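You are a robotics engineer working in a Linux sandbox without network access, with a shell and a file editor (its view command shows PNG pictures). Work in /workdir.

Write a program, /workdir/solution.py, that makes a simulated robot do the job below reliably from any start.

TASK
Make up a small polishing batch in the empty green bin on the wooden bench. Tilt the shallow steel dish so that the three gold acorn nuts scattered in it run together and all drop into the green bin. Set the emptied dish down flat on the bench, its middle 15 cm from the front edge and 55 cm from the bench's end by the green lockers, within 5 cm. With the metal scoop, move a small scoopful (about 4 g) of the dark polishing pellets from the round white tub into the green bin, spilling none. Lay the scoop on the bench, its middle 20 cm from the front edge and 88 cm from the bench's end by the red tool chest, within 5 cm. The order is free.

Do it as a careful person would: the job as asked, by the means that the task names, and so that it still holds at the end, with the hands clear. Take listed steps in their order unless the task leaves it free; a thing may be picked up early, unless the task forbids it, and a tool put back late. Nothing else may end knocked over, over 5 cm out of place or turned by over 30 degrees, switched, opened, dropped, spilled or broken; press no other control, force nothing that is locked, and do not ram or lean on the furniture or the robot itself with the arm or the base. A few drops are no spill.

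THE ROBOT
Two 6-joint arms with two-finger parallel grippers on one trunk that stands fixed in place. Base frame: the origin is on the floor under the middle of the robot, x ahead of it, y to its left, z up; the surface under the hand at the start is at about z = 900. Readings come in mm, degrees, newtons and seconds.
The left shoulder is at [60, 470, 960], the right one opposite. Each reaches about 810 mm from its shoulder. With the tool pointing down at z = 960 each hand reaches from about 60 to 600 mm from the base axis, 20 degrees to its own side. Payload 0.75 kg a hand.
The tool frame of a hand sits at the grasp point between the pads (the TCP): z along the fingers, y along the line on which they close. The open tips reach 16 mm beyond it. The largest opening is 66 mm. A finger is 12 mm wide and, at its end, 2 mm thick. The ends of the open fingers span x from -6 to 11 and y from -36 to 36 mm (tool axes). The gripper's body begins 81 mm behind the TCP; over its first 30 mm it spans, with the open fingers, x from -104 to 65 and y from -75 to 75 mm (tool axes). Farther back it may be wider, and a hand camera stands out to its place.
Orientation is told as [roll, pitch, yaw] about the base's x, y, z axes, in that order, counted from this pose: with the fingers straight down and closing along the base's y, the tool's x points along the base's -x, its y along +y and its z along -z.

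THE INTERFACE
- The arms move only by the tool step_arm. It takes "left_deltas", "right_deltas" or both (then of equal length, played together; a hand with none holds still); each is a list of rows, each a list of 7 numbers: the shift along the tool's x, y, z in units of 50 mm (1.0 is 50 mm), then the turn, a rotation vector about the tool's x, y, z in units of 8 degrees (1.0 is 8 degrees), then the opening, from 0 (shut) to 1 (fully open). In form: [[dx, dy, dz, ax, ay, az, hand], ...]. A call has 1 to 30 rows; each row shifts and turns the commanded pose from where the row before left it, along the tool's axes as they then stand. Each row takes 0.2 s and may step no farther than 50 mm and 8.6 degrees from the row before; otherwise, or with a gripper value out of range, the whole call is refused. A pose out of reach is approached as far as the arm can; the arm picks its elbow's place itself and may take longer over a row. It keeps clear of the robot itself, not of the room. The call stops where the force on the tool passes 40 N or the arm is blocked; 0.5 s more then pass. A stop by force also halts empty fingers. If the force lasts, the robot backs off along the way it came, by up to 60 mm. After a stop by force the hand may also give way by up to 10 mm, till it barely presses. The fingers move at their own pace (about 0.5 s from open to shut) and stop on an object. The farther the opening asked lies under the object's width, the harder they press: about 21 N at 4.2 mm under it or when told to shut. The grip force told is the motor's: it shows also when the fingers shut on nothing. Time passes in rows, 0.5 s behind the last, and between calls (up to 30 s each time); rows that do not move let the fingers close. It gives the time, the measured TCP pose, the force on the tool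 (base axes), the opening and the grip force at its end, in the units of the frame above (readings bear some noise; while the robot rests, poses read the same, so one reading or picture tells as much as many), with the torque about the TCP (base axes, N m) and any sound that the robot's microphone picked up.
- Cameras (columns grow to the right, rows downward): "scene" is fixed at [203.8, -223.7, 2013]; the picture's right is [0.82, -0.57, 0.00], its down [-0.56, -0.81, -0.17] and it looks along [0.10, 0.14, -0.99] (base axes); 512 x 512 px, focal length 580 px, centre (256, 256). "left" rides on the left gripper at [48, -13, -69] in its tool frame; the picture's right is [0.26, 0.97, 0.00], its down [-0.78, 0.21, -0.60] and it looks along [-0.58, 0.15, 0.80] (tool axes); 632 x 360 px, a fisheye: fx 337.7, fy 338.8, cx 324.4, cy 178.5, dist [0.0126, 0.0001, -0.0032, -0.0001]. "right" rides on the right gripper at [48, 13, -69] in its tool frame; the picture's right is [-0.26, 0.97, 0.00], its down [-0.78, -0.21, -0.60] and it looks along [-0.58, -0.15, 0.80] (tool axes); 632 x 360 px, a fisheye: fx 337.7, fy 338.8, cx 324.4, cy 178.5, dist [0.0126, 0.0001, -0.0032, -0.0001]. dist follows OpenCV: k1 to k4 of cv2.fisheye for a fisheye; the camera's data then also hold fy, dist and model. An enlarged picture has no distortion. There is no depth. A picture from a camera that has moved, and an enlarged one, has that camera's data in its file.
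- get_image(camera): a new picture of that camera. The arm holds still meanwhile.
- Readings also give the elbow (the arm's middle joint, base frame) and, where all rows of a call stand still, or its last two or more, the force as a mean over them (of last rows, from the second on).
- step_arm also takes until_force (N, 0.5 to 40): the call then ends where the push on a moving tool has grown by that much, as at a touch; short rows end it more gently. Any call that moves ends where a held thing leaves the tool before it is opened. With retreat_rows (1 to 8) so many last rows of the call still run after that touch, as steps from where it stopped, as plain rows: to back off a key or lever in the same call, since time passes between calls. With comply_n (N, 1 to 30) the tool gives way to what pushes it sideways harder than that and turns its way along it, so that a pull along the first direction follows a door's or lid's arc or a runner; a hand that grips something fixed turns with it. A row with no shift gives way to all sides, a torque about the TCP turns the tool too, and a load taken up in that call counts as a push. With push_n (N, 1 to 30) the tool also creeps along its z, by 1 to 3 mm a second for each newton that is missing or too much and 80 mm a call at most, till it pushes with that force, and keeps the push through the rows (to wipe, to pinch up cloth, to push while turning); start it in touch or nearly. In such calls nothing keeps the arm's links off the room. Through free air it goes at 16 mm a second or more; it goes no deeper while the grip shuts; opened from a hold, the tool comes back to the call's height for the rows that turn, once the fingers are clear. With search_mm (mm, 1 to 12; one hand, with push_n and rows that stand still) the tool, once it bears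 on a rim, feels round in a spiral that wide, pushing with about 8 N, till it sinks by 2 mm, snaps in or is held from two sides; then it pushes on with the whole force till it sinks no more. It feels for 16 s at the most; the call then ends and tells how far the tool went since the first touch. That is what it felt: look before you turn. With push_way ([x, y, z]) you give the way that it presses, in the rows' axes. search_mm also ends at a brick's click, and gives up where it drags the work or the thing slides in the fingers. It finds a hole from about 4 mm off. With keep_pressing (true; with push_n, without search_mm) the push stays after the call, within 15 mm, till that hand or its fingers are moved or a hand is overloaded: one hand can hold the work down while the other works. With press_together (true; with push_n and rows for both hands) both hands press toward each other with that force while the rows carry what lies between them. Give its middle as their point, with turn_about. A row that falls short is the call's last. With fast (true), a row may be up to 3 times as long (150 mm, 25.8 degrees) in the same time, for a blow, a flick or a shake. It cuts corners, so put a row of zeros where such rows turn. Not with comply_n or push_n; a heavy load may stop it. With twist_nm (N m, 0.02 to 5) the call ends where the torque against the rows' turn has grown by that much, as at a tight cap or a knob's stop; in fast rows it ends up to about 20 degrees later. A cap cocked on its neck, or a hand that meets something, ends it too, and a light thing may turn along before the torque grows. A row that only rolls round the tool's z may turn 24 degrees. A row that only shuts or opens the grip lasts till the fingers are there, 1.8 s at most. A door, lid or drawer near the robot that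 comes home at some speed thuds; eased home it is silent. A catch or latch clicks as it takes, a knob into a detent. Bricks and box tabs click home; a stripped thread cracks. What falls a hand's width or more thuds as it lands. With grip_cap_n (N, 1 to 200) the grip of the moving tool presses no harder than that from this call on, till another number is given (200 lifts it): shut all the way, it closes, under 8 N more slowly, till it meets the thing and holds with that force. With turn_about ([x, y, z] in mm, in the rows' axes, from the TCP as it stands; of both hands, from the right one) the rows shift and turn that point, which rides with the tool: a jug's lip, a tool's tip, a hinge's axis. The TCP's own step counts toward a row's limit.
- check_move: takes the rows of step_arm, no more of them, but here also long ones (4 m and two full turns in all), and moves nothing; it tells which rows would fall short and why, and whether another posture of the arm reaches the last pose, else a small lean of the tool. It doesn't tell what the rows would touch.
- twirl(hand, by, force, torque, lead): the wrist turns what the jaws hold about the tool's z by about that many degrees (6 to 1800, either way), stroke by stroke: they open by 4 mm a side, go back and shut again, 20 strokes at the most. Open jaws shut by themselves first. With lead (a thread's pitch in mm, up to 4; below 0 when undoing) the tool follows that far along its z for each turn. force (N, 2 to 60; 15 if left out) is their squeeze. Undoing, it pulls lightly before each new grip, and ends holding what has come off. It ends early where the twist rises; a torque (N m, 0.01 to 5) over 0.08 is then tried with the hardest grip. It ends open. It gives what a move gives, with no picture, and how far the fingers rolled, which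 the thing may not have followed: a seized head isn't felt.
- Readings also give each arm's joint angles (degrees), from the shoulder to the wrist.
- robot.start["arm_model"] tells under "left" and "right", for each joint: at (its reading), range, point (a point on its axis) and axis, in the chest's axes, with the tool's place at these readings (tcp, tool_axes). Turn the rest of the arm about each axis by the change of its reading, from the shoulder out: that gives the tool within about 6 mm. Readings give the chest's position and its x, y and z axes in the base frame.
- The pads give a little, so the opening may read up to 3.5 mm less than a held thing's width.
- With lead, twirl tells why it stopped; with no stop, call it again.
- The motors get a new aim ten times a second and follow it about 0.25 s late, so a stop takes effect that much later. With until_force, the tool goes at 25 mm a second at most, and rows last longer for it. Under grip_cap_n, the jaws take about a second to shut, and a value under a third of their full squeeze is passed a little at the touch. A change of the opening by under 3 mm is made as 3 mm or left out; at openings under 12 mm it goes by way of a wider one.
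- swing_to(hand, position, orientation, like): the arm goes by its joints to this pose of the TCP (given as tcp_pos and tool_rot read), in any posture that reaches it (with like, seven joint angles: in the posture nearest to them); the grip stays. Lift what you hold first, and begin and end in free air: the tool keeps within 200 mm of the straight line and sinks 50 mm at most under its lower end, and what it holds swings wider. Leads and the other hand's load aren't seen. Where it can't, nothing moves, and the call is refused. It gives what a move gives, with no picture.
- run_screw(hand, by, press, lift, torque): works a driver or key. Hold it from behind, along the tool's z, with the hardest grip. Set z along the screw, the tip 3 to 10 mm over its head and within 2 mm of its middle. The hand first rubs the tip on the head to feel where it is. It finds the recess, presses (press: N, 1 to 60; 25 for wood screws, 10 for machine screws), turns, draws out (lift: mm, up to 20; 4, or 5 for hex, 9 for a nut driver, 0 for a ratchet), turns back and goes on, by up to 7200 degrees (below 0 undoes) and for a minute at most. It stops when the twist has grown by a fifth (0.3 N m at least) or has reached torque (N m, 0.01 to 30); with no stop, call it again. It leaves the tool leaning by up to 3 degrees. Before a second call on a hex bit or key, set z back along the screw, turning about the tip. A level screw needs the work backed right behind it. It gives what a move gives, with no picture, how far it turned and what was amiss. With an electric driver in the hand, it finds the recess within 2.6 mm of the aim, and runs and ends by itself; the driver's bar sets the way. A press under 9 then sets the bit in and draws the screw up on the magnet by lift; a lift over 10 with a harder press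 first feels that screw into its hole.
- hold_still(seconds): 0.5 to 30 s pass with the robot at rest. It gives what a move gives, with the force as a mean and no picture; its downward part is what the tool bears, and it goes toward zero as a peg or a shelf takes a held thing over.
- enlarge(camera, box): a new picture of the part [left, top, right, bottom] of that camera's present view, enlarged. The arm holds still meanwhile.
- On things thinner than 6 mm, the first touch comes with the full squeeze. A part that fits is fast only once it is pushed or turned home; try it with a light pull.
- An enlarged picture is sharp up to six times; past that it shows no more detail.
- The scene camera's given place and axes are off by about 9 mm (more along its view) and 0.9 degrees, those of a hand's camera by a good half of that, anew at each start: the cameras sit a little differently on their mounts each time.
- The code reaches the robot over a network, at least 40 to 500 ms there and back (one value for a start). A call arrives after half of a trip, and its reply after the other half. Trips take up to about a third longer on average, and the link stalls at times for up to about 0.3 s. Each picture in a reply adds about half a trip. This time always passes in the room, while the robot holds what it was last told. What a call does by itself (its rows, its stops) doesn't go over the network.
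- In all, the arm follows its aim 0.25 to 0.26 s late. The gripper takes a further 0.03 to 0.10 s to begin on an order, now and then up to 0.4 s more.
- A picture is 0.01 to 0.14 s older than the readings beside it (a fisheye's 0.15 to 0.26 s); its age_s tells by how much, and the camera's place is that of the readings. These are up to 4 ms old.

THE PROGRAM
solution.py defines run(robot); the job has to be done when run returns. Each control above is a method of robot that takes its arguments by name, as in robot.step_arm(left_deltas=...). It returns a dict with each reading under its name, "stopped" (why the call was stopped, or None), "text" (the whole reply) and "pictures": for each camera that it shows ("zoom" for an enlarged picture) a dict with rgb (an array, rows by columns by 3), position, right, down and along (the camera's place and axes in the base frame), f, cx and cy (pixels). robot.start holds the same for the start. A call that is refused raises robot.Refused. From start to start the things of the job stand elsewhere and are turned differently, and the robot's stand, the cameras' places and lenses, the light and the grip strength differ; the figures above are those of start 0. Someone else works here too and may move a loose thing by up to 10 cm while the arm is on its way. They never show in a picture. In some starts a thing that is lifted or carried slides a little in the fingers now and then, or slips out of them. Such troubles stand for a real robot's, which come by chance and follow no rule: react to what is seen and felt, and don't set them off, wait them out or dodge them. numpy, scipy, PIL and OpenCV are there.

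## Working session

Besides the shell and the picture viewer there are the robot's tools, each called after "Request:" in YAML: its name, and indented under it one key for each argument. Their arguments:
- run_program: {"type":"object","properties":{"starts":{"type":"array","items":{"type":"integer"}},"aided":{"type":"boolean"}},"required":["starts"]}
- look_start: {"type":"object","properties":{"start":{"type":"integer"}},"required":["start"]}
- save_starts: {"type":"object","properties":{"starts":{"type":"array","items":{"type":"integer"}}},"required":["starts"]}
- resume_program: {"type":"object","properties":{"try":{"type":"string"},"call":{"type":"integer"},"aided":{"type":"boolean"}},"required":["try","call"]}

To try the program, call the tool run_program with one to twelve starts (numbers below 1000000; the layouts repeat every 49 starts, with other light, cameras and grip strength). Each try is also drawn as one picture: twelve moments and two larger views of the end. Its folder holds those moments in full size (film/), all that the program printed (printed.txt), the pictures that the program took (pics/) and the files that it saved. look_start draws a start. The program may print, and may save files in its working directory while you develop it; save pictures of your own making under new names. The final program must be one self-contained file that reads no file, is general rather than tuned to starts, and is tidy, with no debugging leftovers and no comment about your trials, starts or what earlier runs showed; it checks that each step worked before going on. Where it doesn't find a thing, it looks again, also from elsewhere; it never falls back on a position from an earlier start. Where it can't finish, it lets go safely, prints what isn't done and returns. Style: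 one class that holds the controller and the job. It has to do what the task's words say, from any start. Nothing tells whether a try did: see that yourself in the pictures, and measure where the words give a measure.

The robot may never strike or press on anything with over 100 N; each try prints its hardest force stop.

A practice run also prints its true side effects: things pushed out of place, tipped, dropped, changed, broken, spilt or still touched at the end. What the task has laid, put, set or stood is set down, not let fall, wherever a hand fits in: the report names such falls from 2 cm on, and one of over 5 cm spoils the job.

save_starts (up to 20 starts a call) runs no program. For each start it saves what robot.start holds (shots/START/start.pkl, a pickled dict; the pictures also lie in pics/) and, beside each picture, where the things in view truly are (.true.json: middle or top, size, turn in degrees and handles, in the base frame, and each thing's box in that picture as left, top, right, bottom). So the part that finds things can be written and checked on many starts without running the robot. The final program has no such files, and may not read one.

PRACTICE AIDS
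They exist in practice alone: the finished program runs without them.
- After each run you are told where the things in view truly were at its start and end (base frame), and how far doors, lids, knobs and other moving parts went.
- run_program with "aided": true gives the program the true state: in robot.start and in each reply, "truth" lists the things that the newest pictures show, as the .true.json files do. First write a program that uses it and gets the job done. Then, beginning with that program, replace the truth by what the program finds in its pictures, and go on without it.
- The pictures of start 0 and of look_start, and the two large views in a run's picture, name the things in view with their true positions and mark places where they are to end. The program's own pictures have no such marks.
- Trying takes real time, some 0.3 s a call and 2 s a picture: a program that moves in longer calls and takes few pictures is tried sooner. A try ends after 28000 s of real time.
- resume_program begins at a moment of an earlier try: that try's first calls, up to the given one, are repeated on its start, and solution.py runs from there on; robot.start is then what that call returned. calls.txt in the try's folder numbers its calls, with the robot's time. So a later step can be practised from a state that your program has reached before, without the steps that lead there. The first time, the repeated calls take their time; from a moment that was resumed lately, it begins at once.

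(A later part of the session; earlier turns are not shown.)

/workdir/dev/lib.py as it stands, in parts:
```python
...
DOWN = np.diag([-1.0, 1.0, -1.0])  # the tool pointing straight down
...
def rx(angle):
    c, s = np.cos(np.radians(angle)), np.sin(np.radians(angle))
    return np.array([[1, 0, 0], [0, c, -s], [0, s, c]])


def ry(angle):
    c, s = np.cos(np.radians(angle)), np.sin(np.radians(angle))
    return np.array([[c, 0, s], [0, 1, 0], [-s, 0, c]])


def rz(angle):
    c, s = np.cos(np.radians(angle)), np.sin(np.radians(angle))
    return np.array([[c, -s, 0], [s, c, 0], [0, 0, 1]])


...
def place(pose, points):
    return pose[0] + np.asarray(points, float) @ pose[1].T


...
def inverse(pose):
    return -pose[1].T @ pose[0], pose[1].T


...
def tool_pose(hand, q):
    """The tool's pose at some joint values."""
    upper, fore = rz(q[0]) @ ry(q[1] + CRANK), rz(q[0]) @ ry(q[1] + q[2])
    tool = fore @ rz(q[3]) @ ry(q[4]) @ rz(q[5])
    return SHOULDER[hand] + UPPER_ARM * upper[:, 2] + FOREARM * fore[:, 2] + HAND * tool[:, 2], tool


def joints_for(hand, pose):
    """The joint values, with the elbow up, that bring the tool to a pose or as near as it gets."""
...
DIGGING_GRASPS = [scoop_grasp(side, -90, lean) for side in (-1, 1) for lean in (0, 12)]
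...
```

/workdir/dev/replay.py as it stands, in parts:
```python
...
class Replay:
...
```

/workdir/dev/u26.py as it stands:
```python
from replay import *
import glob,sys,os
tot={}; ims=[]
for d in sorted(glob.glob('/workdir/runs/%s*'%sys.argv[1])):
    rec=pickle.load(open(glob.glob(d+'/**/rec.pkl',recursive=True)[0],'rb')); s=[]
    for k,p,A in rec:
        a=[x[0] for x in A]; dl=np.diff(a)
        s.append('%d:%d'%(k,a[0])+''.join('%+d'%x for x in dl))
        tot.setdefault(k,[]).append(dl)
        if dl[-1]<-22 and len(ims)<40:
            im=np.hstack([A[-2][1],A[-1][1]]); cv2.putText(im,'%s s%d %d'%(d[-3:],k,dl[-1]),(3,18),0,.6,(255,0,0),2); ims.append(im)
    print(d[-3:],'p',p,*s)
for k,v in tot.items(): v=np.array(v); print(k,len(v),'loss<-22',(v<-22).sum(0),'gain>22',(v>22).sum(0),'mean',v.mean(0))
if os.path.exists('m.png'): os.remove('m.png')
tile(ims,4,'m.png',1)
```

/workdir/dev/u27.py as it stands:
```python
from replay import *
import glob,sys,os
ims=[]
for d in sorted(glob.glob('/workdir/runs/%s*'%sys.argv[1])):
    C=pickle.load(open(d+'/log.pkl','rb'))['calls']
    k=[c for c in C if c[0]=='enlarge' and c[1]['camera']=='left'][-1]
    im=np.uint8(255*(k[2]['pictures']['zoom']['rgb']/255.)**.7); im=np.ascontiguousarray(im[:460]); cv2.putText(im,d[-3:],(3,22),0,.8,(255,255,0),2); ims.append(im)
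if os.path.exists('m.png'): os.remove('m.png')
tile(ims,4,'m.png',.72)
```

Request:
run_program:
  starts: [196,197,198,199,200,201,202,203,204,205,206,207]
  aided: true

```text
start 196: the program ran to its end; ended at 1077 s after 484 calls; force stops 0; side effects: none; picture: runs/043_start196/film.png
truly, at the start (base frame, mm): parts dish middle [370.0, 200.0, 912.0], turned 0.0 degrees; finished bin middle [370.0, 30.0, 930.0], turned 90.0 degrees; tarnished acorn nut middle [340.0, 220.0, 919.0], turned 0.0 degrees; tarnished acorn nut middle [370.0, 175.0, 919.0], turned 0.0 degrees; tarnished acorn nut middle [400.0, 220.0, 919.0], turned 0.0 degrees; main bench top top [630.0, -200.0, 900.0], turned -90.0 degrees; flour scoop middle [361.0, -332.0, 921.0], turned 177.0 degrees; tub of tumbling media middle [330.0, -127.0, 940.0], turned 92.0 degrees; idle screw middle [549.0, -350.0, 970.0], turned to 0.0 degrees (shut 0.0, open 180.0); carburettor top middle [600.0, -350.0, 1025.0], turned -90.0 degrees; new spark plug middle [590.0, 460.0, 944.0], turned 0.0 degrees; used spark plug middle [590.0, 420.0, 944.0], turned 0.0 degrees; horn fuse middle [600.0, -514.0, 937.0], turned -90.0 degrees; choke knob middle [628.0, -388.0, 998.0], slid to -0.0 (shut 0.0, open 15.0); sooty spark plug middle [590.0, 380.0, 944.0], turned 0.0 degrees; lamp fuse middle [600.0, -560.0, 937.0], turned -90.0 degrees
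truly, at the end (base frame, mm): parts dish middle [370.0, 200.0, 912.0], turned 0.0 degrees; finished bin middle [370.0, 30.0, 930.0], turned 90.0 degrees; tarnished acorn nut middle [340.0, 220.0, 919.0], turned 0.0 degrees; tarnished acorn nut middle [370.0, 175.0, 919.0], turned 0.0 degrees; tarnished acorn nut middle [400.0, 220.0, 919.0], turned 0.0 degrees; main bench top top [630.0, -200.0, 900.0], turned -90.0 degrees; flour scoop middle [418.0, -364.0, 921.0], turned 45.0 degrees; tub of tumbling media middle [330.0, -127.0, 940.0], turned 92.0 degrees
truly, parts that move: idle screw turns from 0 (shut) to 180 (open) degrees: 0 at the start, 0 to 0 on the way, 0 at the end; choke knob slides from 0 (shut) to 15 (open) mm: -0 at the start, -0 to -0 on the way, -0 at the end; remote button slides from 0 (shut) to 5 (open) mm: -0 at the start, -0 to -0 on the way, -0 at the end; bearing drawer slides from 0 (shut) to 304 (open) mm: 0 at the start, 0 to 0 on the way, 0 at the end; fuse drawer slides from 0 (shut) to 304 (open) mm: 0 at the start, 0 to 0 on the way, 0 at the end; voltage dial turns from 0 (shut) to 180 (open) degrees: 0 at the start, 0 to 0 on the way, 0 at the end; supply switch turns from 0 (shut) to 50 (open) degrees: -0 at the start, -0 to -0 on the way, -0 at the end
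Interrupted: the scoop has been moved
pel 0 8

start 197: the program ran to its end; ended at 1184 s after 465 calls; force stops 0; side effects: none; picture: runs/043_start197/film.png
truly, at the start (base frame, mm): parts dish middle [470.0, 150.0, 912.0], turned 0.0 degrees; finished bin middle [452.0, 5.0, 930.0], turned -89.0 degrees; tarnished acorn nut middle [440.0, 170.0, 919.0], turned 0.0 degrees; tarnished acorn nut middle [470.0, 125.0, 919.0], turned 0.0 degrees; tarnished acorn nut middle [500.0, 170.0, 919.0], turned 0.0 degrees; main bench top top [730.0, -250.0, 900.0], turned -90.0 degrees; flour scoop middle [481.0, -399.0, 921.0], turned -105.0 degrees; tub of tumbling media middle [483.0, -163.0, 940.0], turned -170.0 degrees; relay drawer middle [490.0, 483.0, 767.0], slid to 0.0 (shut 0.0, open 304.0); hex bolt middle [630.0, 650.0, 924.0], turned 17.0 degrees
truly, at the end (base frame, mm): parts dish middle [470.0, 150.0, 912.0], turned 0.0 degrees; finished bin middle [452.0, 5.0, 930.0], turned -89.0 degrees; tarnished acorn nut middle [440.0, 170.0, 919.0], turned 0.0 degrees; tarnished acorn nut middle [470.0, 125.0, 919.0], turned 0.0 degrees; tarnished acorn nut middle [500.0, 170.0, 919.0], turned 0.0 degrees; main bench top top [730.0, -250.0, 900.0], turned -90.0 degrees; flour scoop middle [535.0, -421.0, 921.0], turned -120.0 degrees; tub of tumbling media middle [483.0, -163.0, 940.0], turned -170.0 degrees
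truly, parts that move: relay drawer slides from 0 (shut) to 304 (open) mm: 0 at the start, 0 to 0 on the way, 0 at the end; idle screw turns from 0 (shut) to 180 (open) degrees: 0 at the start, 0 to 0 on the way, 0 at the end; bearing drawer slides from 0 (shut) to 304 (open) mm: 0 at the start, 0 to 0 on the way, 0 at the end; choke knob slides from 0 (shut) to 15 (open) mm: -0 at the start, -0 to -0 on the way, -0 at the end; voltage dial turns from 0 (shut) to 180 (open) degrees: 0 at the start, 0 to 0 on the way, 0 at the end; fuse drawer slides from 0 (shut) to 304 (open) mm: 0 at the start, 0 to 0 on the way, 0 at the end; supply switch turns from 0 (shut) to 50 (open) degrees: -0 at the start, -0 to -0 on the way, -0 at the end
Interrupted: the scoop has been moved
pel 0 8

start 198: the program ran to its end; ended at 1476 s after 622 calls; force stops 0; side effects: none; picture: runs/043_start198/film.png
truly, at the start (base frame, mm): parts dish middle [470.0, 250.0, 912.0], turned 0.0 degrees; finished bin middle [418.0, 83.0, 930.0], turned -77.0 degrees; tarnished acorn nut middle [440.0, 270.0, 919.0], turned 0.0 degrees; tarnished acorn nut middle [470.0, 225.0, 919.0], turned 0.0 degrees; tarnished acorn nut middle [500.0, 270.0, 919.0], turned 0.0 degrees; main bench top top [730.0, -150.0, 900.0], turned -90.0 degrees; flour scoop middle [511.0, -379.0, 921.0], turned -41.0 degrees; tub of tumbling media middle [456.0, -106.0, 940.0], turned 85.0 degrees; idle screw middle [649.0, -300.0, 970.0], turned to 0.0 degrees (shut 0.0, open 180.0); bearing drawer middle [490.0, -394.0, 767.0], slid to 0.0 (shut 0.0, open 304.0); used spark plug middle [690.0, 470.0, 944.0], turned 0.0 degrees; new spark plug middle [690.0, 510.0, 944.0], turned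 0.0 degrees; relay drawer middle [490.0, 583.0, 767.0], slid to 0.0 (shut 0.0, open 304.0); sooty spark plug middle [690.0, 430.0, 944.0], turned 0.0 degrees
truly, at the end (base frame, mm): parts dish middle [470.0, 250.0, 912.0], turned 0.0 degrees; finished bin middle [418.0, 83.0, 930.0], turned -77.0 degrees; tarnished acorn nut middle [440.0, 270.0, 919.0], turned 0.0 degrees; tarnished acorn nut middle [470.0, 225.0, 919.0], turned 0.0 degrees; tarnished acorn nut middle [500.0, 270.0, 919.0], turned 0.0 degrees; main bench top top [730.0, -150.0, 900.0], turned -90.0 degrees; flour scoop middle [520.0, -311.0, 921.0], turned -135.0 degrees; tub of tumbling media middle [456.0, -106.0, 940.0], turned 85.0 degrees
truly, parts that move: idle screw turns from 0 (shut) to 180 (open) degrees: 0 at the start, 0 to 0 on the way, 0 at the end; bearing drawer slides from 0 (shut) to 304 (open) mm: 0 at the start, 0 to 0 on the way, 0 at the end; relay drawer slides from 0 (shut) to 304 (open) mm: 0 at the start, 0 to 0 on the way, 0 at the end; choke knob slides from 0 (shut) to 15 (open) mm: -0 at the start, -0 to -0 on the way, -0 at the end; fuse drawer slides from 0 (shut) to 304 (open) mm: 0 at the start, 0 to 0 on the way, 0 at the end; voltage dial turns from 0 (shut) to 180 (open) degrees: 0 at the start, 0 to 0 on the way, 0 at the end; supply switch turns from 0 (shut) to 50 (open) degrees: -0 at the start, -0 to -0 on the way, -0 at the end
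pel 0 17

start 199: the program ran to its end; ended at 894 s after 394 calls; force stops 0; side effects: media scoop was dropped, not set down; flour scoop was let fall 9 cm into its place; picture: runs/043_start199/film.png
truly, at the start (base frame, mm): parts dish middle [370.0, 200.0, 912.0], turned 0.0 degrees; finished bin middle [322.0, 41.0, 930.0], turned 95.0 degrees; tarnished acorn nut middle [340.0, 220.0, 919.0], turned 0.0 degrees; tarnished acorn nut middle [370.0, 175.0, 919.0], turned 0.0 degrees; tarnished acorn nut middle [400.0, 220.0, 919.0], turned 0.0 degrees; main bench top top [630.0, -200.0, 900.0], turned -90.0 degrees; flour scoop middle [372.0, -387.0, 921.0], turned -49.0 degrees; tub of tumbling media middle [329.0, -144.0, 940.0], turned -167.0 degrees; new spark plug middle [590.0, 460.0, 944.0], turned 0.0 degrees; used spark plug middle [590.0, 420.0, 944.0], turned 0.0 degrees; sooty spark plug middle [590.0, 380.0, 944.0], turned 0.0 degrees; spark plug rack middle [590.0, 400.0, 912.0], turned -90.0 degrees; relay drawer middle [390.0, 533.0, 767.0], slid to 0.0 (shut 0.0, open 304.0); fitted spark plug middle [600.0, -65.0, 1001.0], turned -90.0 degrees; brass spacer middle [610.0, 640.0, 907.0], turned 0.0 degrees; idle screw middle [549.0, -350.0, 970.0], turned to 0.0 degrees (shut 0.0, open 180.0)
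truly, at the end (base frame, mm): parts dish middle [370.0, 200.0, 912.0], turned 0.0 degrees; finished bin middle [322.0, 41.0, 930.0], turned 95.0 degrees; tarnished acorn nut middle [340.0, 220.0, 919.0], turned 0.0 degrees; tarnished acorn nut middle [370.0, 175.0, 919.0], turned 0.0 degrees; tarnished acorn nut middle [400.0, 220.0, 919.0], turned 0.0 degrees; main bench top top [630.0, -200.0, 900.0], turned -90.0 degrees; flour scoop middle [290.0, -153.0, 973.0], turned 173.0 degrees; tub of tumbling media middle [339.0, -147.0, 940.0], turned -169.0 degrees
truly, parts that move: relay drawer slides from 0 (shut) to 304 (open) mm: 0 at the start, 0 to 0 on the way, 0 at the end; idle screw turns from 0 (shut) to 180 (open) degrees: 0 at the start, 0 to 0 on the way, 0 at the end; choke knob slides from 0 (shut) to 15 (open) mm: -0 at the start, -0 to -0 on the way, -0 at the end; remote button slides from 0 (shut) to 5 (open) mm: -0 at the start, -0 to -0 on the way, -0 at the end; bearing drawer slides from 0 (shut) to 304 (open) mm: 0 at the start, 0 to 0 on the way, 0 at the end; fuse drawer slides from 0 (shut) to 304 (open) mm: 0 at the start, 0 to 0 on the way, 0 at the end; voltage dial turns from 0 (shut) to 180 (open) degrees: 0 at the start, 0 to 0 on the way, 0 at the end; supply switch turns from 0 (shut) to 50 (open) degrees: -0 at the start, -0 to -0 on the way, -0 at the end
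STOP 4 row 30 (right hand): the held thing left the tool; the comm
Interrupted: the scoop is not in the hand
Traceback (most recent call last):
  File "solution.py", line 1194, in run
    try: experiment(j)
         ~~~~~~~~~~^^^
  File "solution.py", line 1224, in experiment
    scoop=j.search('scoop'); j.search('tub')
  File "solution.py", line 766, in search
    raise RuntimeError(f"the {name} was not found")
RuntimeError: the scoop was not found

start 200: the program ran to its end; ended at 1720 s after 661 calls; force stops 0; side effects: none; picture: runs/043_start200/film.png
truly, at the start (base frame, mm): parts dish middle [370.0, 200.0, 912.0], turned 0.0 degrees; finished bin middle [389.0, 54.0, 930.0], turned -91.0 degrees; tarnished acorn nut middle [340.0, 220.0, 919.0], turned 0.0 degrees; tarnished acorn nut middle [370.0, 175.0, 919.0], turned 0.0 degrees; tarnished acorn nut middle [400.0, 220.0, 919.0], turned 0.0 degrees; main bench top top [630.0, -200.0, 900.0], turned -90.0 degrees; flour scoop middle [333.0, -329.0, 921.0], turned -16.0 degrees; tub of tumbling media middle [339.0, -138.0, 940.0], turned 10.0 degrees; idle screw middle [549.0, -350.0, 970.0], turned to 0.0 degrees (shut 0.0, open 180.0); carburettor top middle [600.0, -350.0, 1025.0], turned -90.0 degrees; new spark plug middle [590.0, 460.0, 944.0], turned 0.0 degrees; used spark plug middle [590.0, 420.0, 944.0], turned 0.0 degrees; horn fuse middle [600.0, -514.0, 937.0], turned -90.0 degrees; sooty spark plug middle [590.0, 380.0, 944.0], turned 0.0 degrees; choke knob middle [628.0, -388.0, 998.0], slid to -0.0 (shut 0.0, open 15.0); lamp fuse middle [600.0, -560.0, 937.0], turned -90.0 degrees
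truly, at the end (base frame, mm): parts dish middle [370.0, 200.0, 912.0], turned 0.0 degrees; finished bin middle [389.0, 54.0, 930.0], turned -91.0 degrees; tarnished acorn nut middle [340.0, 220.0, 919.0], turned 0.0 degrees; tarnished acorn nut middle [370.0, 175.0, 919.0], turned 0.0 degrees; tarnished acorn nut middle [400.0, 220.0, 919.0], turned 0.0 degrees; main bench top top [630.0, -200.0, 900.0], turned -90.0 degrees; flour scoop middle [444.0, -363.0, 921.0], turned 138.0 degrees; tub of tumbling media middle [339.0, -138.0, 940.0], turned 10.0 degrees
truly, parts that move: idle screw turns from 0 (shut) to 180 (open) degrees: 0 at the start, 0 to 0 on the way, 0 at the end; choke knob slides from 0 (shut) to 15 (open) mm: -0 at the start, -0 to -0 on the way, -0 at the end; remote button slides from 0 (shut) to 5 (open) mm: -0 at the start, -0 to -0 on the way, -0 at the end; bearing drawer slides from 0 (shut) to 304 (open) mm: 0 at the start, 0 to 0 on the way, 0 at the end; fuse drawer slides from 0 (shut) to 304 (open) mm: 0 at the start, 0 to 0 on the way, 0 at the end; voltage dial turns from 0 (shut) to 180 (open) degrees: 0 at the start, 0 to 0 on the way, 0 at the end; supply switch turns from 0 (shut) to 50 (open) degrees: -0 at the start, -0 to -0 on the way, -0 at the end; relay drawer slides from 0 (shut) to 304 (open) mm: 0 at the start, 0 to 0 on the way, 0 at the end
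pel 1 21

start 201: the program ran to its end; ended at 1662 s after 641 calls; force stops 0; side effects: none; picture: runs/043_start201/film.png
truly, at the start (base frame, mm): parts dish middle [420.0, 250.0, 912.0], turned 0.0 degrees; finished bin middle [402.0, 68.0, 930.0], turned 93.0 degrees; tarnished acorn nut middle [390.0, 270.0, 919.0], turned 0.0 degrees; tarnished acorn nut middle [420.0, 225.0, 919.0], turned 0.0 degrees; tarnished acorn nut middle [450.0, 270.0, 919.0], turned 0.0 degrees; main bench top top [680.0, -150.0, 900.0], turned -90.0 degrees; flour scoop middle [419.0, -359.0, 921.0], turned -96.0 degrees; tub of tumbling media middle [400.0, -109.0, 940.0], turned 89.0 degrees; idle screw middle [599.0, -300.0, 970.0], turned to 0.0 degrees (shut 0.0, open 180.0); used spark plug middle [640.0, 470.0, 944.0], turned 0.0 degrees; sooty spark plug middle [640.0, 430.0, 944.0], turned 0.0 degrees; new spark plug middle [640.0, 510.0, 944.0], turned 0.0 degrees; horn fuse middle [650.0, -464.0, 937.0], turned -90.0 degrees; carburettor top middle [650.0, -300.0, 1025.0], turned -90.0 degrees; lamp fuse middle [650.0, -510.0, 937.0], turned -90.0 degrees; fan fuse middle [650.0, -556.0, 937.0], turned -90.0 degrees
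truly, at the end (base frame, mm): parts dish middle [420.0, 250.0, 912.0], turned 0.0 degrees; finished bin middle [402.0, 68.0, 930.0], turned 93.0 degrees; tarnished acorn nut middle [390.0, 270.0, 919.0], turned 0.0 degrees; tarnished acorn nut middle [420.0, 225.0, 919.0], turned 0.0 degrees; tarnished acorn nut middle [450.0, 270.0, 919.0], turned 0.0 degrees; main bench top top [680.0, -150.0, 900.0], turned -90.0 degrees; flour scoop middle [480.0, -319.0, 921.0], turned -30.0 degrees; tub of tumbling media middle [400.0, -109.0, 940.0], turned 89.0 degrees
truly, parts that move: idle screw turns from 0 (shut) to 180 (open) degrees: 0 at the start, 0 to 0 on the way, 0 at the end; choke knob slides from 0 (shut) to 15 (open) mm: -0 at the start, -0 to -0 on the way, -0 at the end; bearing drawer slides from 0 (shut) to 304 (open) mm: 0 at the start, 0 to 0 on the way, 0 at the end; fuse drawer slides from 0 (shut) to 304 (open) mm: 0 at the start, 0 to 0 on the way, 0 at the end; voltage dial turns from 0 (shut) to 180 (open) degrees: 0 at the start, 0 to 0 on the way, 0 at the end; supply switch turns from 0 (shut) to 50 (open) degrees: -0 at the start, -0 to -0 on the way, -0 at the end
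pel 0 23

start 202: the program ran to its end; ended at 1360 s after 543 calls; force stops 0; side effects: none; picture: runs/043_start202/film.png
truly, at the start (base frame, mm): parts dish middle [470.0, 250.0, 912.0], turned 0.0 degrees; finished bin middle [470.0, 80.0, 930.0], turned 90.0 degrees; tarnished acorn nut middle [440.0, 270.0, 919.0], turned 0.0 degrees; tarnished acorn nut middle [470.0, 225.0, 919.0], turned 0.0 degrees; tarnished acorn nut middle [500.0, 270.0, 919.0], turned 0.0 degrees; main bench top top [730.0, -150.0, 900.0], turned -90.0 degrees; flour scoop middle [532.0, -316.0, 921.0], turned 179.0 degrees; tub of tumbling media middle [479.0, -96.0, 940.0], turned -79.0 degrees; idle screw middle [649.0, -300.0, 970.0], turned to 0.0 degrees (shut 0.0, open 180.0); bearing drawer middle [490.0, -394.0, 767.0], slid to 0.0 (shut 0.0, open 304.0); used spark plug middle [690.0, 470.0, 944.0], turned 0.0 degrees; sooty spark plug middle [690.0, 430.0, 944.0], turned 0.0 degrees; new spark plug middle [690.0, 510.0, 944.0], turned 0.0 degrees; relay drawer middle [490.0, 583.0, 767.0], slid to 0.0 (shut 0.0, open 304.0)
truly, at the end (base frame, mm): parts dish middle [470.0, 250.0, 912.0], turned 0.0 degrees; finished bin middle [470.0, 80.0, 930.0], turned 90.0 degrees; tarnished acorn nut middle [440.0, 270.0, 919.0], turned 0.0 degrees; tarnished acorn nut middle [470.0, 225.0, 919.0], turned 0.0 degrees; tarnished acorn nut middle [500.0, 270.0, 919.0], turned 0.0 degrees; main bench top top [730.0, -150.0, 900.0], turned -90.0 degrees; flour scoop middle [524.0, -314.0, 921.0], turned -135.0 degrees; tub of tumbling media middle [479.0, -96.0, 940.0], turned -79.0 degrees
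truly, parts that move: idle screw turns from 0 (shut) to 180 (open) degrees: 0 at the start, 0 to 0 on the way, 0 at the end; bearing drawer slides from 0 (shut) to 304 (open) mm: 0 at the start, 0 to 0 on the way, 0 at the end; relay drawer slides from 0 (shut) to 304 (open) mm: 0 at the start, 0 to 0 on the way, 0 at the end; choke knob slides from 0 (shut) to 15 (open) mm: -0 at the start, -0 to -0 on the way, -0 at the end; fuse drawer slides from 0 (shut) to 304 (open) mm: 0 at the start, 0 to 0 on the way, 0 at the end; voltage dial turns from 0 (shut) to 180 (open) degrees: 0 at the start, 0 to 0 on the way, 0 at the end; supply switch turns from 0 (shut) to 50 (open) degrees: -0 at the start, -0 to -0 on the way, -0 at the end
Interrupted: the scoop has been moved
pel 2 18

start 203: the program ran to its end; ended at 1063 s after 443 calls; force stops 0; side effects: none; picture: runs/043_start203/film.png
truly, at the start (base frame, mm): parts dish middle [420.0, 200.0, 912.0], turned 0.0 degrees; finished bin middle [420.0, 30.0, 930.0], turned 90.0 degrees; tarnished acorn nut middle [390.0, 220.0, 919.0], turned 0.0 degrees; tarnished acorn nut middle [420.0, 175.0, 919.0], turned 0.0 degrees; tarnished acorn nut middle [450.0, 220.0, 919.0], turned 0.0 degrees; main bench top top [680.0, -200.0, 900.0], turned -90.0 degrees; flour scoop middle [374.0, -342.0, 921.0], turned -141.0 degrees; tub of tumbling media middle [349.0, -127.0, 940.0], turned -88.0 degrees; idle screw middle [599.0, -350.0, 970.0], turned to 0.0 degrees (shut 0.0, open 180.0); carburettor top middle [650.0, -350.0, 1025.0], turned -90.0 degrees; new spark plug middle [640.0, 460.0, 944.0], turned 0.0 degrees; used spark plug middle [640.0, 420.0, 944.0], turned 0.0 degrees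; horn fuse middle [650.0, -514.0, 937.0], turned -90.0 degrees; sooty spark plug middle [640.0, 380.0, 944.0], turned 0.0 degrees; bearing drawer middle [440.0, -444.0, 767.0], slid to 0.0 (shut 0.0, open 304.0); choke knob middle [678.0, -388.0, 998.0], slid to -0.0 (shut 0.0, open 15.0)
truly, at the end (base frame, mm): parts dish middle [420.0, 200.0, 912.0], turned 0.0 degrees; finished bin middle [420.0, 30.0, 930.0], turned 90.0 degrees; tarnished acorn nut middle [390.0, 220.0, 919.0], turned 0.0 degrees; tarnished acorn nut middle [420.0, 175.0, 919.0], turned 0.0 degrees; tarnished acorn nut middle [450.0, 220.0, 919.0], turned 0.0 degrees; main bench top top [680.0, -200.0, 900.0], turned -90.0 degrees; flour scoop middle [486.0, -365.0, 921.0], turned 45.0 degrees; tub of tumbling media middle [352.0, -128.0, 940.0], turned -87.0 degrees
truly, parts that move: idle screw turns from 0 (shut) to 180 (open) degrees: 0 at the start, 0 to 0 on the way, 0 at the end; bearing drawer slides from 0 (shut) to 304 (open) mm: 0 at the start, 0 to 0 on the way, 0 at the end; choke knob slides from 0 (shut) to 15 (open) mm: -0 at the start, -0 to -0 on the way, -0 at the end; relay drawer slides from 0 (shut) to 304 (open) mm: 0 at the start, 0 to 0 on the way, 0 at the end; fuse drawer slides from 0 (shut) to 304 (open) mm: 0 at the start, 0 to 0 on the way, 0 at the end; supply switch turns from 0 (shut) to 50 (open) degrees: -0 at the start, -0 to -0 on the way, -0 at the end; voltage dial turns from 0 (shut) to 180 (open) degrees: 0 at the start, 0 to 0 on the way, 0 at the end
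STOP 20 row 6 (right hand): the held thing left the tool; the comma
Interrupted: the scoop is not in the hand
Interrupted: the scoop has slid in the fingers
pel 0 10

start 204: the program ran to its end; ended at 1173 s after 473 calls; force stops 0; side effects: none; picture: runs/043_start204/film.png
truly, at the start (base frame, mm): parts dish middle [420.0, 200.0, 912.0], turned 0.0 degrees; finished bin middle [392.0, 42.0, 930.0], turned 102.0 degrees; tarnished acorn nut middle [390.0, 220.0, 919.0], turned 0.0 degrees; tarnished acorn nut middle [420.0, 175.0, 919.0], turned 0.0 degrees; tarnished acorn nut middle [450.0, 220.0, 919.0], turned 0.0 degrees; main bench top top [680.0, -200.0, 900.0], turned -90.0 degrees; flour scoop middle [417.0, -442.0, 921.0], turned 121.0 degrees; tub of tumbling media middle [431.0, -141.0, 940.0], turned 92.0 degrees; idle screw middle [599.0, -350.0, 970.0], turned to 0.0 degrees (shut 0.0, open 180.0); carburettor top middle [650.0, -350.0, 1025.0], turned -90.0 degrees; new spark plug middle [640.0, 460.0, 944.0], turned 0.0 degrees; used spark plug middle [640.0, 420.0, 944.0], turned 0.0 degrees; horn fuse middle [650.0, -514.0, 937.0], turned -90.0 degrees; sooty spark plug middle [640.0, 380.0, 944.0], turned 0.0 degrees; bearing drawer middle [440.0, -444.0, 767.0], slid to 0.0 (shut 0.0, open 304.0); choke knob middle [678.0, -388.0, 998.0], slid to -0.0 (shut 0.0, open 15.0)
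truly, at the end (base frame, mm): parts dish middle [420.0, 200.0, 912.0], turned 0.0 degrees; finished bin middle [392.0, 42.0, 930.0], turned 102.0 degrees; tarnished acorn nut middle [390.0, 220.0, 919.0], turned 0.0 degrees; tarnished acorn nut middle [420.0, 175.0, 919.0], turned 0.0 degrees; tarnished acorn nut middle [450.0, 220.0, 919.0], turned 0.0 degrees; main bench top top [680.0, -200.0, 900.0], turned -90.0 degrees; flour scoop middle [482.0, -362.0, 921.0], turned 45.0 degrees; tub of tumbling media middle [431.0, -141.0, 940.0], turned 92.0 degrees
truly, parts that move: idle screw turns from 0 (shut) to 180 (open) degrees: 0 at the start, 0 to 0 on the way, 0 at the end; bearing drawer slides from 0 (shut) to 304 (open) mm: 0 at the start, 0 to 0 on the way, 0 at the end; choke knob slides from 0 (shut) to 15 (open) mm: -0 at the start, -0 to -0 on the way, -0 at the end; relay drawer slides from 0 (shut) to 304 (open) mm: 0 at the start, 0 to 0 on the way, 0 at the end; voltage dial turns from 0 (shut) to 180 (open) degrees: 0 at the start, 0 to 0 on the way, 0 at the end; fuse drawer slides from 0 (shut) to 304 (open) mm: 0 at the start, 0 to 0 on the way, 0 at the end; supply switch turns from 0 (shut) to 50 (open) degrees: -0 at the start, -0 to -0 on the way, -0 at the end
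Interrupted: the scoop has been moved
pel 0 15

start 205: the program ran to its end; ended at 1165 s after 517 calls; force stops 0; side effects: none; picture: runs/043_start205/film.png
truly, at the start (base frame, mm): parts dish middle [470.0, 200.0, 912.0], turned 0.0 degrees; finished bin middle [430.0, 33.0, 930.0], turned -82.0 degrees; tarnished acorn nut middle [440.0, 220.0, 919.0], turned 0.0 degrees; tarnished acorn nut middle [470.0, 175.0, 919.0], turned 0.0 degrees; tarnished acorn nut middle [500.0, 220.0, 919.0], turned 0.0 degrees; main bench top top [730.0, -200.0, 900.0], turned -90.0 degrees; flour scoop middle [521.0, -349.0, 921.0], turned -32.0 degrees; tub of tumbling media middle [448.0, -153.0, 940.0], turned 95.0 degrees; idle screw middle [649.0, -350.0, 970.0], turned to 0.0 degrees (shut 0.0, open 180.0); bearing drawer middle [490.0, -444.0, 767.0], slid to 0.0 (shut 0.0, open 304.0); relay drawer middle [490.0, 533.0, 767.0], slid to 0.0 (shut 0.0, open 304.0); carburettor top middle [700.0, -350.0, 1025.0], turned -90.0 degrees; new spark plug middle [690.0, 460.0, 944.0], turned 0.0 degrees; used spark plug middle [690.0, 420.0, 944.0], turned 0.0 degrees
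truly, at the end (base frame, mm): parts dish middle [470.0, 200.0, 912.0], turned 0.0 degrees; finished bin middle [430.0, 33.0, 930.0], turned -82.0 degrees; tarnished acorn nut middle [440.0, 220.0, 919.0], turned 0.0 degrees; tarnished acorn nut middle [470.0, 175.0, 919.0], turned 0.0 degrees; tarnished acorn nut middle [500.0, 220.0, 919.0], turned 0.0 degrees; main bench top top [730.0, -200.0, 900.0], turned -90.0 degrees; flour scoop middle [525.0, -367.0, 921.0], turned -137.0 degrees; tub of tumbling media middle [448.0, -153.0, 940.0], turned 95.0 degrees
truly, parts that move: idle screw turns from 0 (shut) to 180 (open) degrees: 0 at the start, 0 to 0 on the way, 0 at the end; bearing drawer slides from 0 (shut) to 304 (open) mm: 0 at the start, 0 to 0 on the way, 0 at the end; relay drawer slides from 0 (shut) to 304 (open) mm: 0 at the start, 0 to 0 on the way, 0 at the end; choke knob slides from 0 (shut) to 15 (open) mm: -0 at the start, -0 to -0 on the way, -0 at the end; fuse drawer slides from 0 (shut) to 304 (open) mm: 0 at the start, 0 to 0 on the way, 0 at the end; voltage dial turns from 0 (shut) to 180 (open) degrees: 0 at the start, 0 to 0 on the way, 0 at the end; supply switch turns from 0 (shut) to 50 (open) degrees: -0 at the start, -0 to -0 on the way, -0 at the end
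Interrupted: the scoop has been moved
pel 2 13

start 206: the program ran to its end; ended at 1541 s after 647 calls; force stops 0; side effects: spilled 2 ml, and the words allow no drop; something was spilt; picture: runs/043_start206/film.png
truly, at the start (base frame, mm): parts dish middle [420.0, 250.0, 912.0], turned 0.0 degrees; finished bin middle [426.0, 103.0, 930.0], turned -90.0 degrees; tarnished acorn nut middle [390.0, 270.0, 919.0], turned 0.0 degrees; tarnished acorn nut middle [420.0, 225.0, 919.0], turned 0.0 degrees; tarnished acorn nut middle [450.0, 270.0, 919.0], turned 0.0 degrees; main bench top top [680.0, -150.0, 900.0], turned -90.0 degrees; flour scoop middle [380.0, -378.0, 921.0], turned -41.0 degrees; tub of tumbling media middle [400.0, -97.0, 940.0], turned 92.0 degrees; idle screw middle [599.0, -300.0, 970.0], turned to 0.0 degrees (shut 0.0, open 180.0); used spark plug middle [640.0, 470.0, 944.0], turned 0.0 degrees; sooty spark plug middle [640.0, 430.0, 944.0], turned 0.0 degrees; new spark plug middle [640.0, 510.0, 944.0], turned 0.0 degrees; horn fuse middle [650.0, -464.0, 937.0], turned -90.0 degrees; carburettor top middle [650.0, -300.0, 1025.0], turned -90.0 degrees; lamp fuse middle [650.0, -510.0, 937.0], turned -90.0 degrees; fan fuse middle [650.0, -556.0, 937.0], turned -90.0 degrees
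truly, at the end (base frame, mm): parts dish middle [420.0, 250.0, 912.0], turned 0.0 degrees; finished bin middle [426.0, 103.0, 930.0], turned -90.0 degrees; tarnished acorn nut middle [390.0, 270.0, 919.0], turned 0.0 degrees; tarnished acorn nut middle [420.0, 225.0, 919.0], turned 0.0 degrees; tarnished acorn nut middle [450.0, 270.0, 919.0], turned 0.0 degrees; main bench top top [680.0, -150.0, 900.0], turned -90.0 degrees; flour scoop middle [478.0, -334.0, 921.0], turned 59.0 degrees; tub of tumbling media middle [400.0, -97.0, 940.0], turned 92.0 degrees
truly, parts that move: idle screw turns from 0 (shut) to 180 (open) degrees: 0 at the start, 0 to 0 on the way, 0 at the end; choke knob slides from 0 (shut) to 15 (open) mm: -0 at the start, -0 to -0 on the way, -0 at the end; bearing drawer slides from 0 (shut) to 304 (open) mm: 0 at the start, 0 to 0 on the way, 0 at the end; fuse drawer slides from 0 (shut) to 304 (open) mm: 0 at the start, 0 to 0 on the way, 0 at the end; relay drawer slides from 0 (shut) to 304 (open) mm: 0 at the start, 0 to 0 on the way, 0 at the end; voltage dial turns from 0 (shut) to 180 (open) degrees: 0 at the start, 0 to 0 on the way, 0 at the end; supply switch turns from 0 (shut) to 50 (open) degrees: -0 at the start, -0 to -0 on the way, -0 at the end
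pel 2 20

start 207: the program ran to its end; ended at 1970 s after 659 calls; force stops 0; side effects: none; picture: runs/043_start207/film.png
truly, at the start (base frame, mm): parts dish middle [370.0, 150.0, 912.0], turned 0.0 degrees; finished bin middle [320.0, -28.0, 930.0], turned -85.0 degrees; tarnished acorn nut middle [340.0, 170.0, 919.0], turned 0.0 degrees; tarnished acorn nut middle [370.0, 125.0, 919.0], turned 0.0 degrees; tarnished acorn nut middle [400.0, 170.0, 919.0], turned 0.0 degrees; main bench top top [630.0, -250.0, 900.0], turned -90.0 degrees; flour scoop middle [361.0, -457.0, 921.0], turned 138.0 degrees; tub of tumbling media middle [325.0, -194.0, 940.0], turned -179.0 degrees; idle screw middle [549.0, -400.0, 970.0], turned to 0.0 degrees (shut 0.0, open 180.0); new spark plug middle [590.0, 410.0, 944.0], turned 0.0 degrees; carburettor top middle [600.0, -400.0, 1025.0], turned -90.0 degrees; used spark plug middle [590.0, 370.0, 944.0], turned 0.0 degrees; hex bolt middle [530.0, 650.0, 924.0], turned 17.0 degrees; sooty spark plug middle [590.0, 330.0, 944.0], turned 0.0 degrees; spark plug rack middle [590.0, 350.0, 912.0], turned -90.0 degrees; relay drawer middle [390.0, 483.0, 767.0], slid to 0.0 (shut 0.0, open 304.0)
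truly, at the end (base frame, mm): parts dish middle [370.0, 150.0, 912.0], turned 0.0 degrees; finished bin middle [320.0, -28.0, 930.0], turned -85.0 degrees; tarnished acorn nut middle [340.0, 170.0, 919.0], turned 0.0 degrees; tarnished acorn nut middle [370.0, 125.0, 919.0], turned 0.0 degrees; tarnished acorn nut middle [400.0, 170.0, 919.0], turned 0.0 degrees; main bench top top [630.0, -250.0, 900.0], turned -90.0 degrees; flour scoop middle [433.0, -418.0, 921.0], turned 45.0 degrees; tub of tumbling media middle [325.0, -194.0, 940.0], turned -179.0 degrees
truly, parts that move: idle screw turns from 0 (shut) to 180 (open) degrees: 0 at the start, 0 to 0 on the way, 0 at the end; relay drawer slides from 0 (shut) to 304 (open) mm: 0 at the start, 0 to 0 on the way, 0 at the end; choke knob slides from 0 (shut) to 15 (open) mm: -0 at the start, -0 to -0 on the way, -0 at the end; remote button slides from 0 (shut) to 5 (open) mm: -0 at the start, -0 to -0 on the way, -0 at the end; bearing drawer slides from 0 (shut) to 304 (open) mm: 0 at the start, 0 to 0 on the way, 0 at the end; fuse drawer slides from 0 (shut) to 304 (open) mm: 0 at the start, 0 to 0 on the way, 0 at the end; supply switch turns from 0 (shut) to 50 (open) degrees: -0 at the start, -0 to -0 on the way, -0 at the end; voltage dial turns from 0 (shut) to 180 (open) degrees: 0 at the start, 0 to 0 on the way, 0 at the end
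pel 0 22
```

```bash
cd /workdir/dev; python3 u26.py 043; python3 u27.py 043 2>&1 | tail -2
```

```text
196 p 55 0:364-1+2 1:245+1+0 0:307+1-3 1:280-7-24 0:323-10-36 1:288+7-2 0:342-9+7 1:237+2-6
197 p 60 0:278+2+2 1:309+2-16 0:339-6+8 1:318+10-11 0:230-2+4 1:240+9+2 0:284+2+15 1:271+3-3
198 p 70 0:356-2+4 1:349+4-2 0:336-4+6 1:352+1-1 0:283-6-35 1:297-5-6 0:283+3+6 1:386+0-5 0:238-3-24 1:336+0-8 0:266-4+5 1:306-3-6 0:342-41+3 1:340-1-7 0:236+3-1 1:292+2-11 0:314-5+4
199 p 55 0:318+0+4 1:398+8-28 0:230-1-11 1:271+19-33 0:297+8+2 1:347+5-4 0:353+14+17 1:300-24-1 0:473-53-52
200 p 60 0:256-1+9 1:324-3-32 0:332-3+18 1:348-12-10 0:231+4+5 1:300+15-14 0:332-2+11 1:397-58+1 0:378-49+11 1:311+10-4 0:388-5+15 1:360+8-14 0:260-4+11 1:367+13-14 0:341-9+10 1:288+10+0 0:231-2+12 1:329+12-19 0:249-1+14 1:288+20-22 0:388-14-19
201 p 65 0:250-48+2 1:366-54-4 0:288+4+2 1:301-4+0 0:294+7+2 1:301+5-8 0:358-2+9 1:323+17-15 0:305-10+12 1:326-34-12 0:355-49+6 1:358-5-28 0:342-39+14 1:247+2-7 0:250+0+4 1:262+6-8 0:263-3+7 1:317+10-16 0:228+6+1 1:239+11-8 0:284+7+3 1:274+3-5 0:310-2+9
202 p 75 0:265-202+203 1:370+0-288 0:375-299+250 1:360-6-234 0:292-2-4 1:280-8-6 0:300-6-2 1:303+4+32 0:348-5+8 1:338+4-60 0:289-39-10 1:281-5-8 0:278+1+7 1:276+4-53 0:319-4+9 1:370+2-10 0:289+0-44 1:318-17-3
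203 p 70 0:258-5-31 1:259+2-21 0:282-4+6 1:344-4+2 0:234-12+6 1:289-5-7 0:274+1+12 1:272+5-14 0:287-3+0 1:410-32-24
204 p 60 0:279-4-1 1:337+1+0 0:329+2+3 1:333+7-12 0:329-11+14 1:248+6-6 0:292-11+9 1:341+13-10 0:343+0+15 1:307+4-9 0:397+1+6 1:268+1-29 0:256-6+3 1:263-2+0 0:314+8+11
205 p 55 0:322-38+2 1:288-8-4 0:264-48+14 1:302+6-6 0:412-8+6 1:371-41-9 0:296+30+2 1:372-70-4 0:341+3+3 1:360+6-8 0:256+0+26 1:276+16-12 0:402-8+20
206 p 75 0:232-6+11 1:228+0-5 0:244-11+8 1:286-34-44 0:266-15+15 1:248+8-27 0:331-5+14 1:362+10-11 0:392-12-42 1:378-40-25 0:381-6+2 1:338-74-44 0:396-17+15 1:294+16-25 0:265-1+23 1:252+12-19 0:328-8+16 1:346+0+9 0:245-8+10 1:326+0-22
207 p 45 0:271+8+5 1:366+6+4 0:337+5-4 1:328+2+6 0:277+1+5 1:290+3+1 0:293-6+12 1:300-1-4 0:291-4+3 1:326+4-3 0:358+2-13 1:366+4+6 0:262+5-4 1:240+10+6 0:362+1-3 1:270-2+6 0:257+11-4 1:232+0-1 0:230-4+7 1:251+1-4 0:272-5+5 1:284-1-6
0 95 loss<-22 [11  7] gain>22 [1 4] mean [-11.3   7.6]
1 89 loss<-22 [10 16] gain>22 [0 1] mean [ -2.1 -15.9]
      ~~~~~~~~~~~~~~~~~~~~~~~~~~~~~~~~~~~~~~~~~~~~~~~~~~~~~~~~~~~~^^^^
IndexError: list index out of range
```

```bash
cd /workdir/dev; cat r22.py; cat ../runs/043_start199/calls.txt | tail -32 | cut -c1-200; ls ../runs/043_start199 ../runs/043_start199/pics | tail -30
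```

```text
from replay import *
import sys
run,a,b=sys.argv[1],int(sys.argv[2]),int(sys.argv[3]); name=sys.argv[4] if len(sys.argv)>4 else 'flour scoop'; h='right' if 'scoop' in name else 'left'
D=Replay(run).D
for i,(n,kw,rep) in enumerate(D['calls']):
    if a<=i+1<=b:
        t=rep['tr'].get(name,[{}])[0]
        print(i+1,n[:6],rep.get('clock'),*([rep[h+'_tcp_pos'],rep[h+'_width'],rep[h+'_grip_force'],rep[h+'_contact_force']] if h+'_width' in rep else []),t.get('centre'),t.get('yaw'),t.get('tilt'),rep.get('sound',''),(rep.get('stopped') or '')[:70])
363 835.8 s step_arm
364 837.7 s step_arm
365 844.3 s step_arm
366 849.9 s step_arm
367 849.9 s enlarge
368 850.1 s get_image
369 854.8 s step_arm
370 854.8 s get_image
371 854.9 s enlarge
372 855.4 s get_image
373 863.2 s step_arm
374 863.9 s step_arm
375 864.0 s get_image
376 864.1 s enlarge
377 864.6 s get_image
378 870.9 s step_arm
379 870.9 s get_image
380 871.0 s enlarge
381 871.5 s get_image
382 877.2 s step_arm
383 877.2 s get_image
384 877.4 s enlarge
385 877.8 s get_image
386 882.9 s step_arm
387 883.0 s get_image
388 883.1 s enlarge
389 883.5 s get_image
390 887.8 s step_arm
391 887.8 s get_image
392 887.9 s enlarge
393 888.4 s get_image
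394 893.8 s step_arm
410_right.json
410_right.png
411_zoom.json
411_zoom.png
412_scene.json
412_scene.png
414_right.json
414_right.png
415_zoom.json
415_zoom.png
416_scene.json
416_scene.png
418_right.json
418_right.png
419_zoom.json
419_zoom.png
420_scene.json
420_scene.png
422_right.json
422_right.png
423_zoom.json
423_zoom.png
424_scene.json
424_scene.png
426_right.json
426_right.png
427_zoom.json
427_zoom.png
428_scene.json
428_scene.png
```

```bash
cd /workdir/dev; python3 r22.py 043_start199 1 12; sed -n 325,362p ../runs/043_start199/calls.txt | tr '\n' ';'; ls ../runs/043_start199/pics | tail -90 | grep png | tr '\n' ' '
```

```text
1 step_a 826.6 [432.2, -133.2, 1131.5] 1.9 32.4 [-9.2, -14.5, -10.5] [435.0, -165.0, 1092.0] -10.0 44  
2 get_im None [435.0, -165.0, 1092.0] -10.0 44  
3 get_im None [435.0, -165.0, 1092.0] -10.0 44  
4 step_a 834.0 [290.6, -111.1, 1100.9] 0.0 25.4 [-1.3, -4.0, 0.6] [302.0, -158.0, 992.0] 176.0 46  stopped in row 30 (right hand): the held thing left the tool; the comm
5 step_a 835.8 [290.6, -111.1, 1101.0] 23.0 0.0 [0.9, -3.1, 2.5] [302.0, -158.0, 992.0] 176.0 46  
6 step_a 837.7 [281.3, -109.1, 1157.3] 23.0 0.1 [0.2, 0.0, -9.5] [290.0, -153.0, 973.0] 173.0 28  
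7 step_a 844.3 [191.5, -643.2, 1199.1] 23.0 0.1 [1.2, -0.1, -8.2] [290.0, -153.0, 973.0] 173.0 28  
8 step_a 849.9 [168.1, -635.6, 1223.7] 23.0 0.1 [2.8, -1.0, -4.3] [290.0, -153.0, 973.0] 173.0 28  
9 enlarg None [290.0, -153.0, 973.0] 173.0 28  
10 get_im None [290.0, -153.0, 973.0] 173.0 28  
11 step_a 854.8 [369.6, -432.6, 1091.2] 23.0 0.1 [0.7, -2.1, 6.1] [290.0, -153.0, 973.0] 173.0 28  
12 get_im None [290.0, -153.0, 973.0] 173.0 28  
325 727.9 s step_arm;326 728.0 s get_image;327 728.2 s get_image;328 730.1 s step_arm;329 731.3 s step_arm;330 736.0 s step_arm;331 740.8 s step_arm;332 743.2 s step_arm;333 744.3 s step_arm;334 744.4 s enlarge;335 747.0 s step_arm;336 749.6 s step_arm;337 749.7 s enlarge;338 752.2 s step_arm;339 772.7 s hold_still;340 774.7 s step_arm;341 774.7 s enlarge;342 776.8 s step_arm;343 776.9 s get_image;344 777.1 s get_image;345 779.0 s step_arm;346 780.1 s step_arm;347 785.0 s step_arm;348 789.7 s step_arm;349 792.1 s step_arm;350 793.2 s step_arm;351 793.3 s enlarge;352 795.7 s step_arm;353 816.3 s hold_still;354 818.2 s step_arm;355 818.3 s enlarge;356 820.9 s step_arm;357 823.5 s step_arm;358 823.5 s enlarge;359 826.6 s step_arm;360 826.7 s get_image;361 827.0 s get_image;362 834.0 s step_arm;319_scene.png 320_left.png 324_right.png 326_scene.png 327_left.png 332_right.png 335_right.png 339_scene.png 340_left.png 347_zoom.png 349_scene.png 350_left.png 357_zoom.png 359_scene.png 360_left.png 367_zoom.png 370_zoom.png 375_zoom.png 377_scene.png 378_left.png 385_zoom.png 390_zoom.png 393_zoom.png 395_scene.png 396_left.png 402_zoom.png 403_scene.png 405_right.png 406_zoom.png 407_scene.png 410_right.png 411_zoom.png 412_scene.png 414_right.png 415_zoom.png 416_scene.png 418_right.png 419_zoom.png 420_scene.png 422_right.png 423_zoom.png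 424_scene.png 426_right.png 427_zoom.png 428_scene.png 
```

```bash
cd /workdir/dev; cat replay.py | head -40; cat > u28.py <<'E'
from replay import *
import sys
D=Replay(sys.argv[1]).D; z=D['state']['zero']['right']
for i,(n,kw,rep) in enumerate(D['calls'][:5]):
    if 'right_tcp_pos' in rep and 'flour scoop' in rep['tr']:
        r,p,y=rep['right_tool_rot']; pose=(np.array(rep['right_tcp_pos']),rz(y)@ry(p)@rx(r)@DOWN); q=joints_for('right',pose)+z; P=tool_pose('right',q)
        t=rep['tr']['flour scoop'][0]; print(i+1,q.round(),P[0].round(),'centre in tool',((np.array(t['centre'])-P[0])@P[1]).round(),'tool z',P[1][:,2].round(2),t)
for g in DIGGING_GRASPS: print(place(inverse(g),[0,0,21]).round())
E
python3 u28.py 043_start199; python3 - <<'E'
import cv2,numpy as np,os
d='/workdir/runs/043_start199/pics/'
ims=[cv2.imread(d+n) for n in ('335_right.png','340_left.png','393_zoom.png','396_left.png')]
ims=[cv2.resize(i,(632,360)) for i in ims]
if os.path.exists('/workdir/dev/m.png'): os.remove('/workdir/dev/m.png')
cv2.imwrite('/workdir/dev/m.png',np.vstack([np.hstack(ims[:2]),np.hstack(ims[2:])]))
E
```

```text
from lib import *
import pickle
np.set_printoptions(precision=1, suppress=True, linewidth=220)
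from viz import tile
class Replay:
    class Refused(Exception): pass
    def __init__(s,run):
        s.D=pickle.load(open(f'/workdir/runs/{run}/log.pkl','rb')); s.start=s.D['start']; s.calls=s.D['calls']; s.i=0
    def __getattr__(s,n):
        def f(**kw):
            c=s.calls[s.i]; s.i+=1; assert c[0]==n,(c[0],n,s.i); return c[2]
        return f
def views(run):
    """all pictures of a run as views under its final calibration"""
    r=Replay(run); j=Job(r); j.__dict__.update({k:v for k,v in r.D['state'].items() if v is not None}); out=[]
    for i,(n,kw,rep) in enumerate(r.calls):
        if 'left_tcp_pos' in rep: j.now=rep
        if n in('get_image','enlarge'):
            p=list(rep['pictures'].values())[0]; v=j.view_of(kw['camera'],p); v.rgb=p['rgb']; v.i=i+1; v.now=j.now; v.tr=rep['tr']; v.zoom=n=='enlarge'; v.tool={h:j.pose(h) for h in SHOULDER}; out.append(v)
    return j,out,r.D
def drawn(v,items,scale=1,parts=FACES):
    im=cv2.resize(v.rgb,None,fx=scale,fy=scale,interpolation=cv2.INTER_CUBIC)
    for name,pose in items:
        for u in contour(v,parts[name],pose,2.)[0]: cv2.circle(im,tuple(np.round((u+.5)*scale*8-4).astype(int)),7,(255,0,255),-1,cv2.LINE_AA,3)
    return im
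1 [ 54.   9.  77. -38.  68. -23.] [ 438. -141. 1130.] centre in tool [28. 26. 24.] tool z [ 0.7  0.  -0.7] {'name': 'flour scoop', 'centre': [435.0, -165.0, 1092.0], 'size': [219.0, 75.0, 41.0], 'yaw': -10.0, 'tilt': 44, 'foot_top_z': [1001.0, 1184.0], 'handles': [[479.0, -172.0, 1141.0]]}
4 [  81.   18.  117. -113.  102.   41.] [ 300. -119. 1100.] centre in tool [ 33. 102. -42.] tool z [ 0.9 -0.   0.4] {'name': 'flour scoop', 'centre': [302.0, -158.0, 992.0], 'size': [219.0, 75.0, 41.0], 'yaw': 176.0, 'tilt': 46, 'foot_top_z': [895.0, 1090.0], 'handles': [[256.0, -155.0, 1039.0]]}
5 [  81.   18.  117. -113.  102.   41.] [ 300. -119. 1100.] centre in tool [ 33. 102. -42.] tool z [ 0.9 -0.   0.4] {'name': 'flour scoop', 'centre': [302.0, -158.0, 992.0], 'size': [219.0, 75.0, 41.0], 'yaw': 176.0, 'tilt': 46, 'foot_top_z': [895.0, 1090.0], 'handles': [[256.0, -155.0, 1039.0]]}
[22. 22. 12.]
[23. 22. 16.]
[-15.  22.  12.]
[-15.  22.  16.]
```

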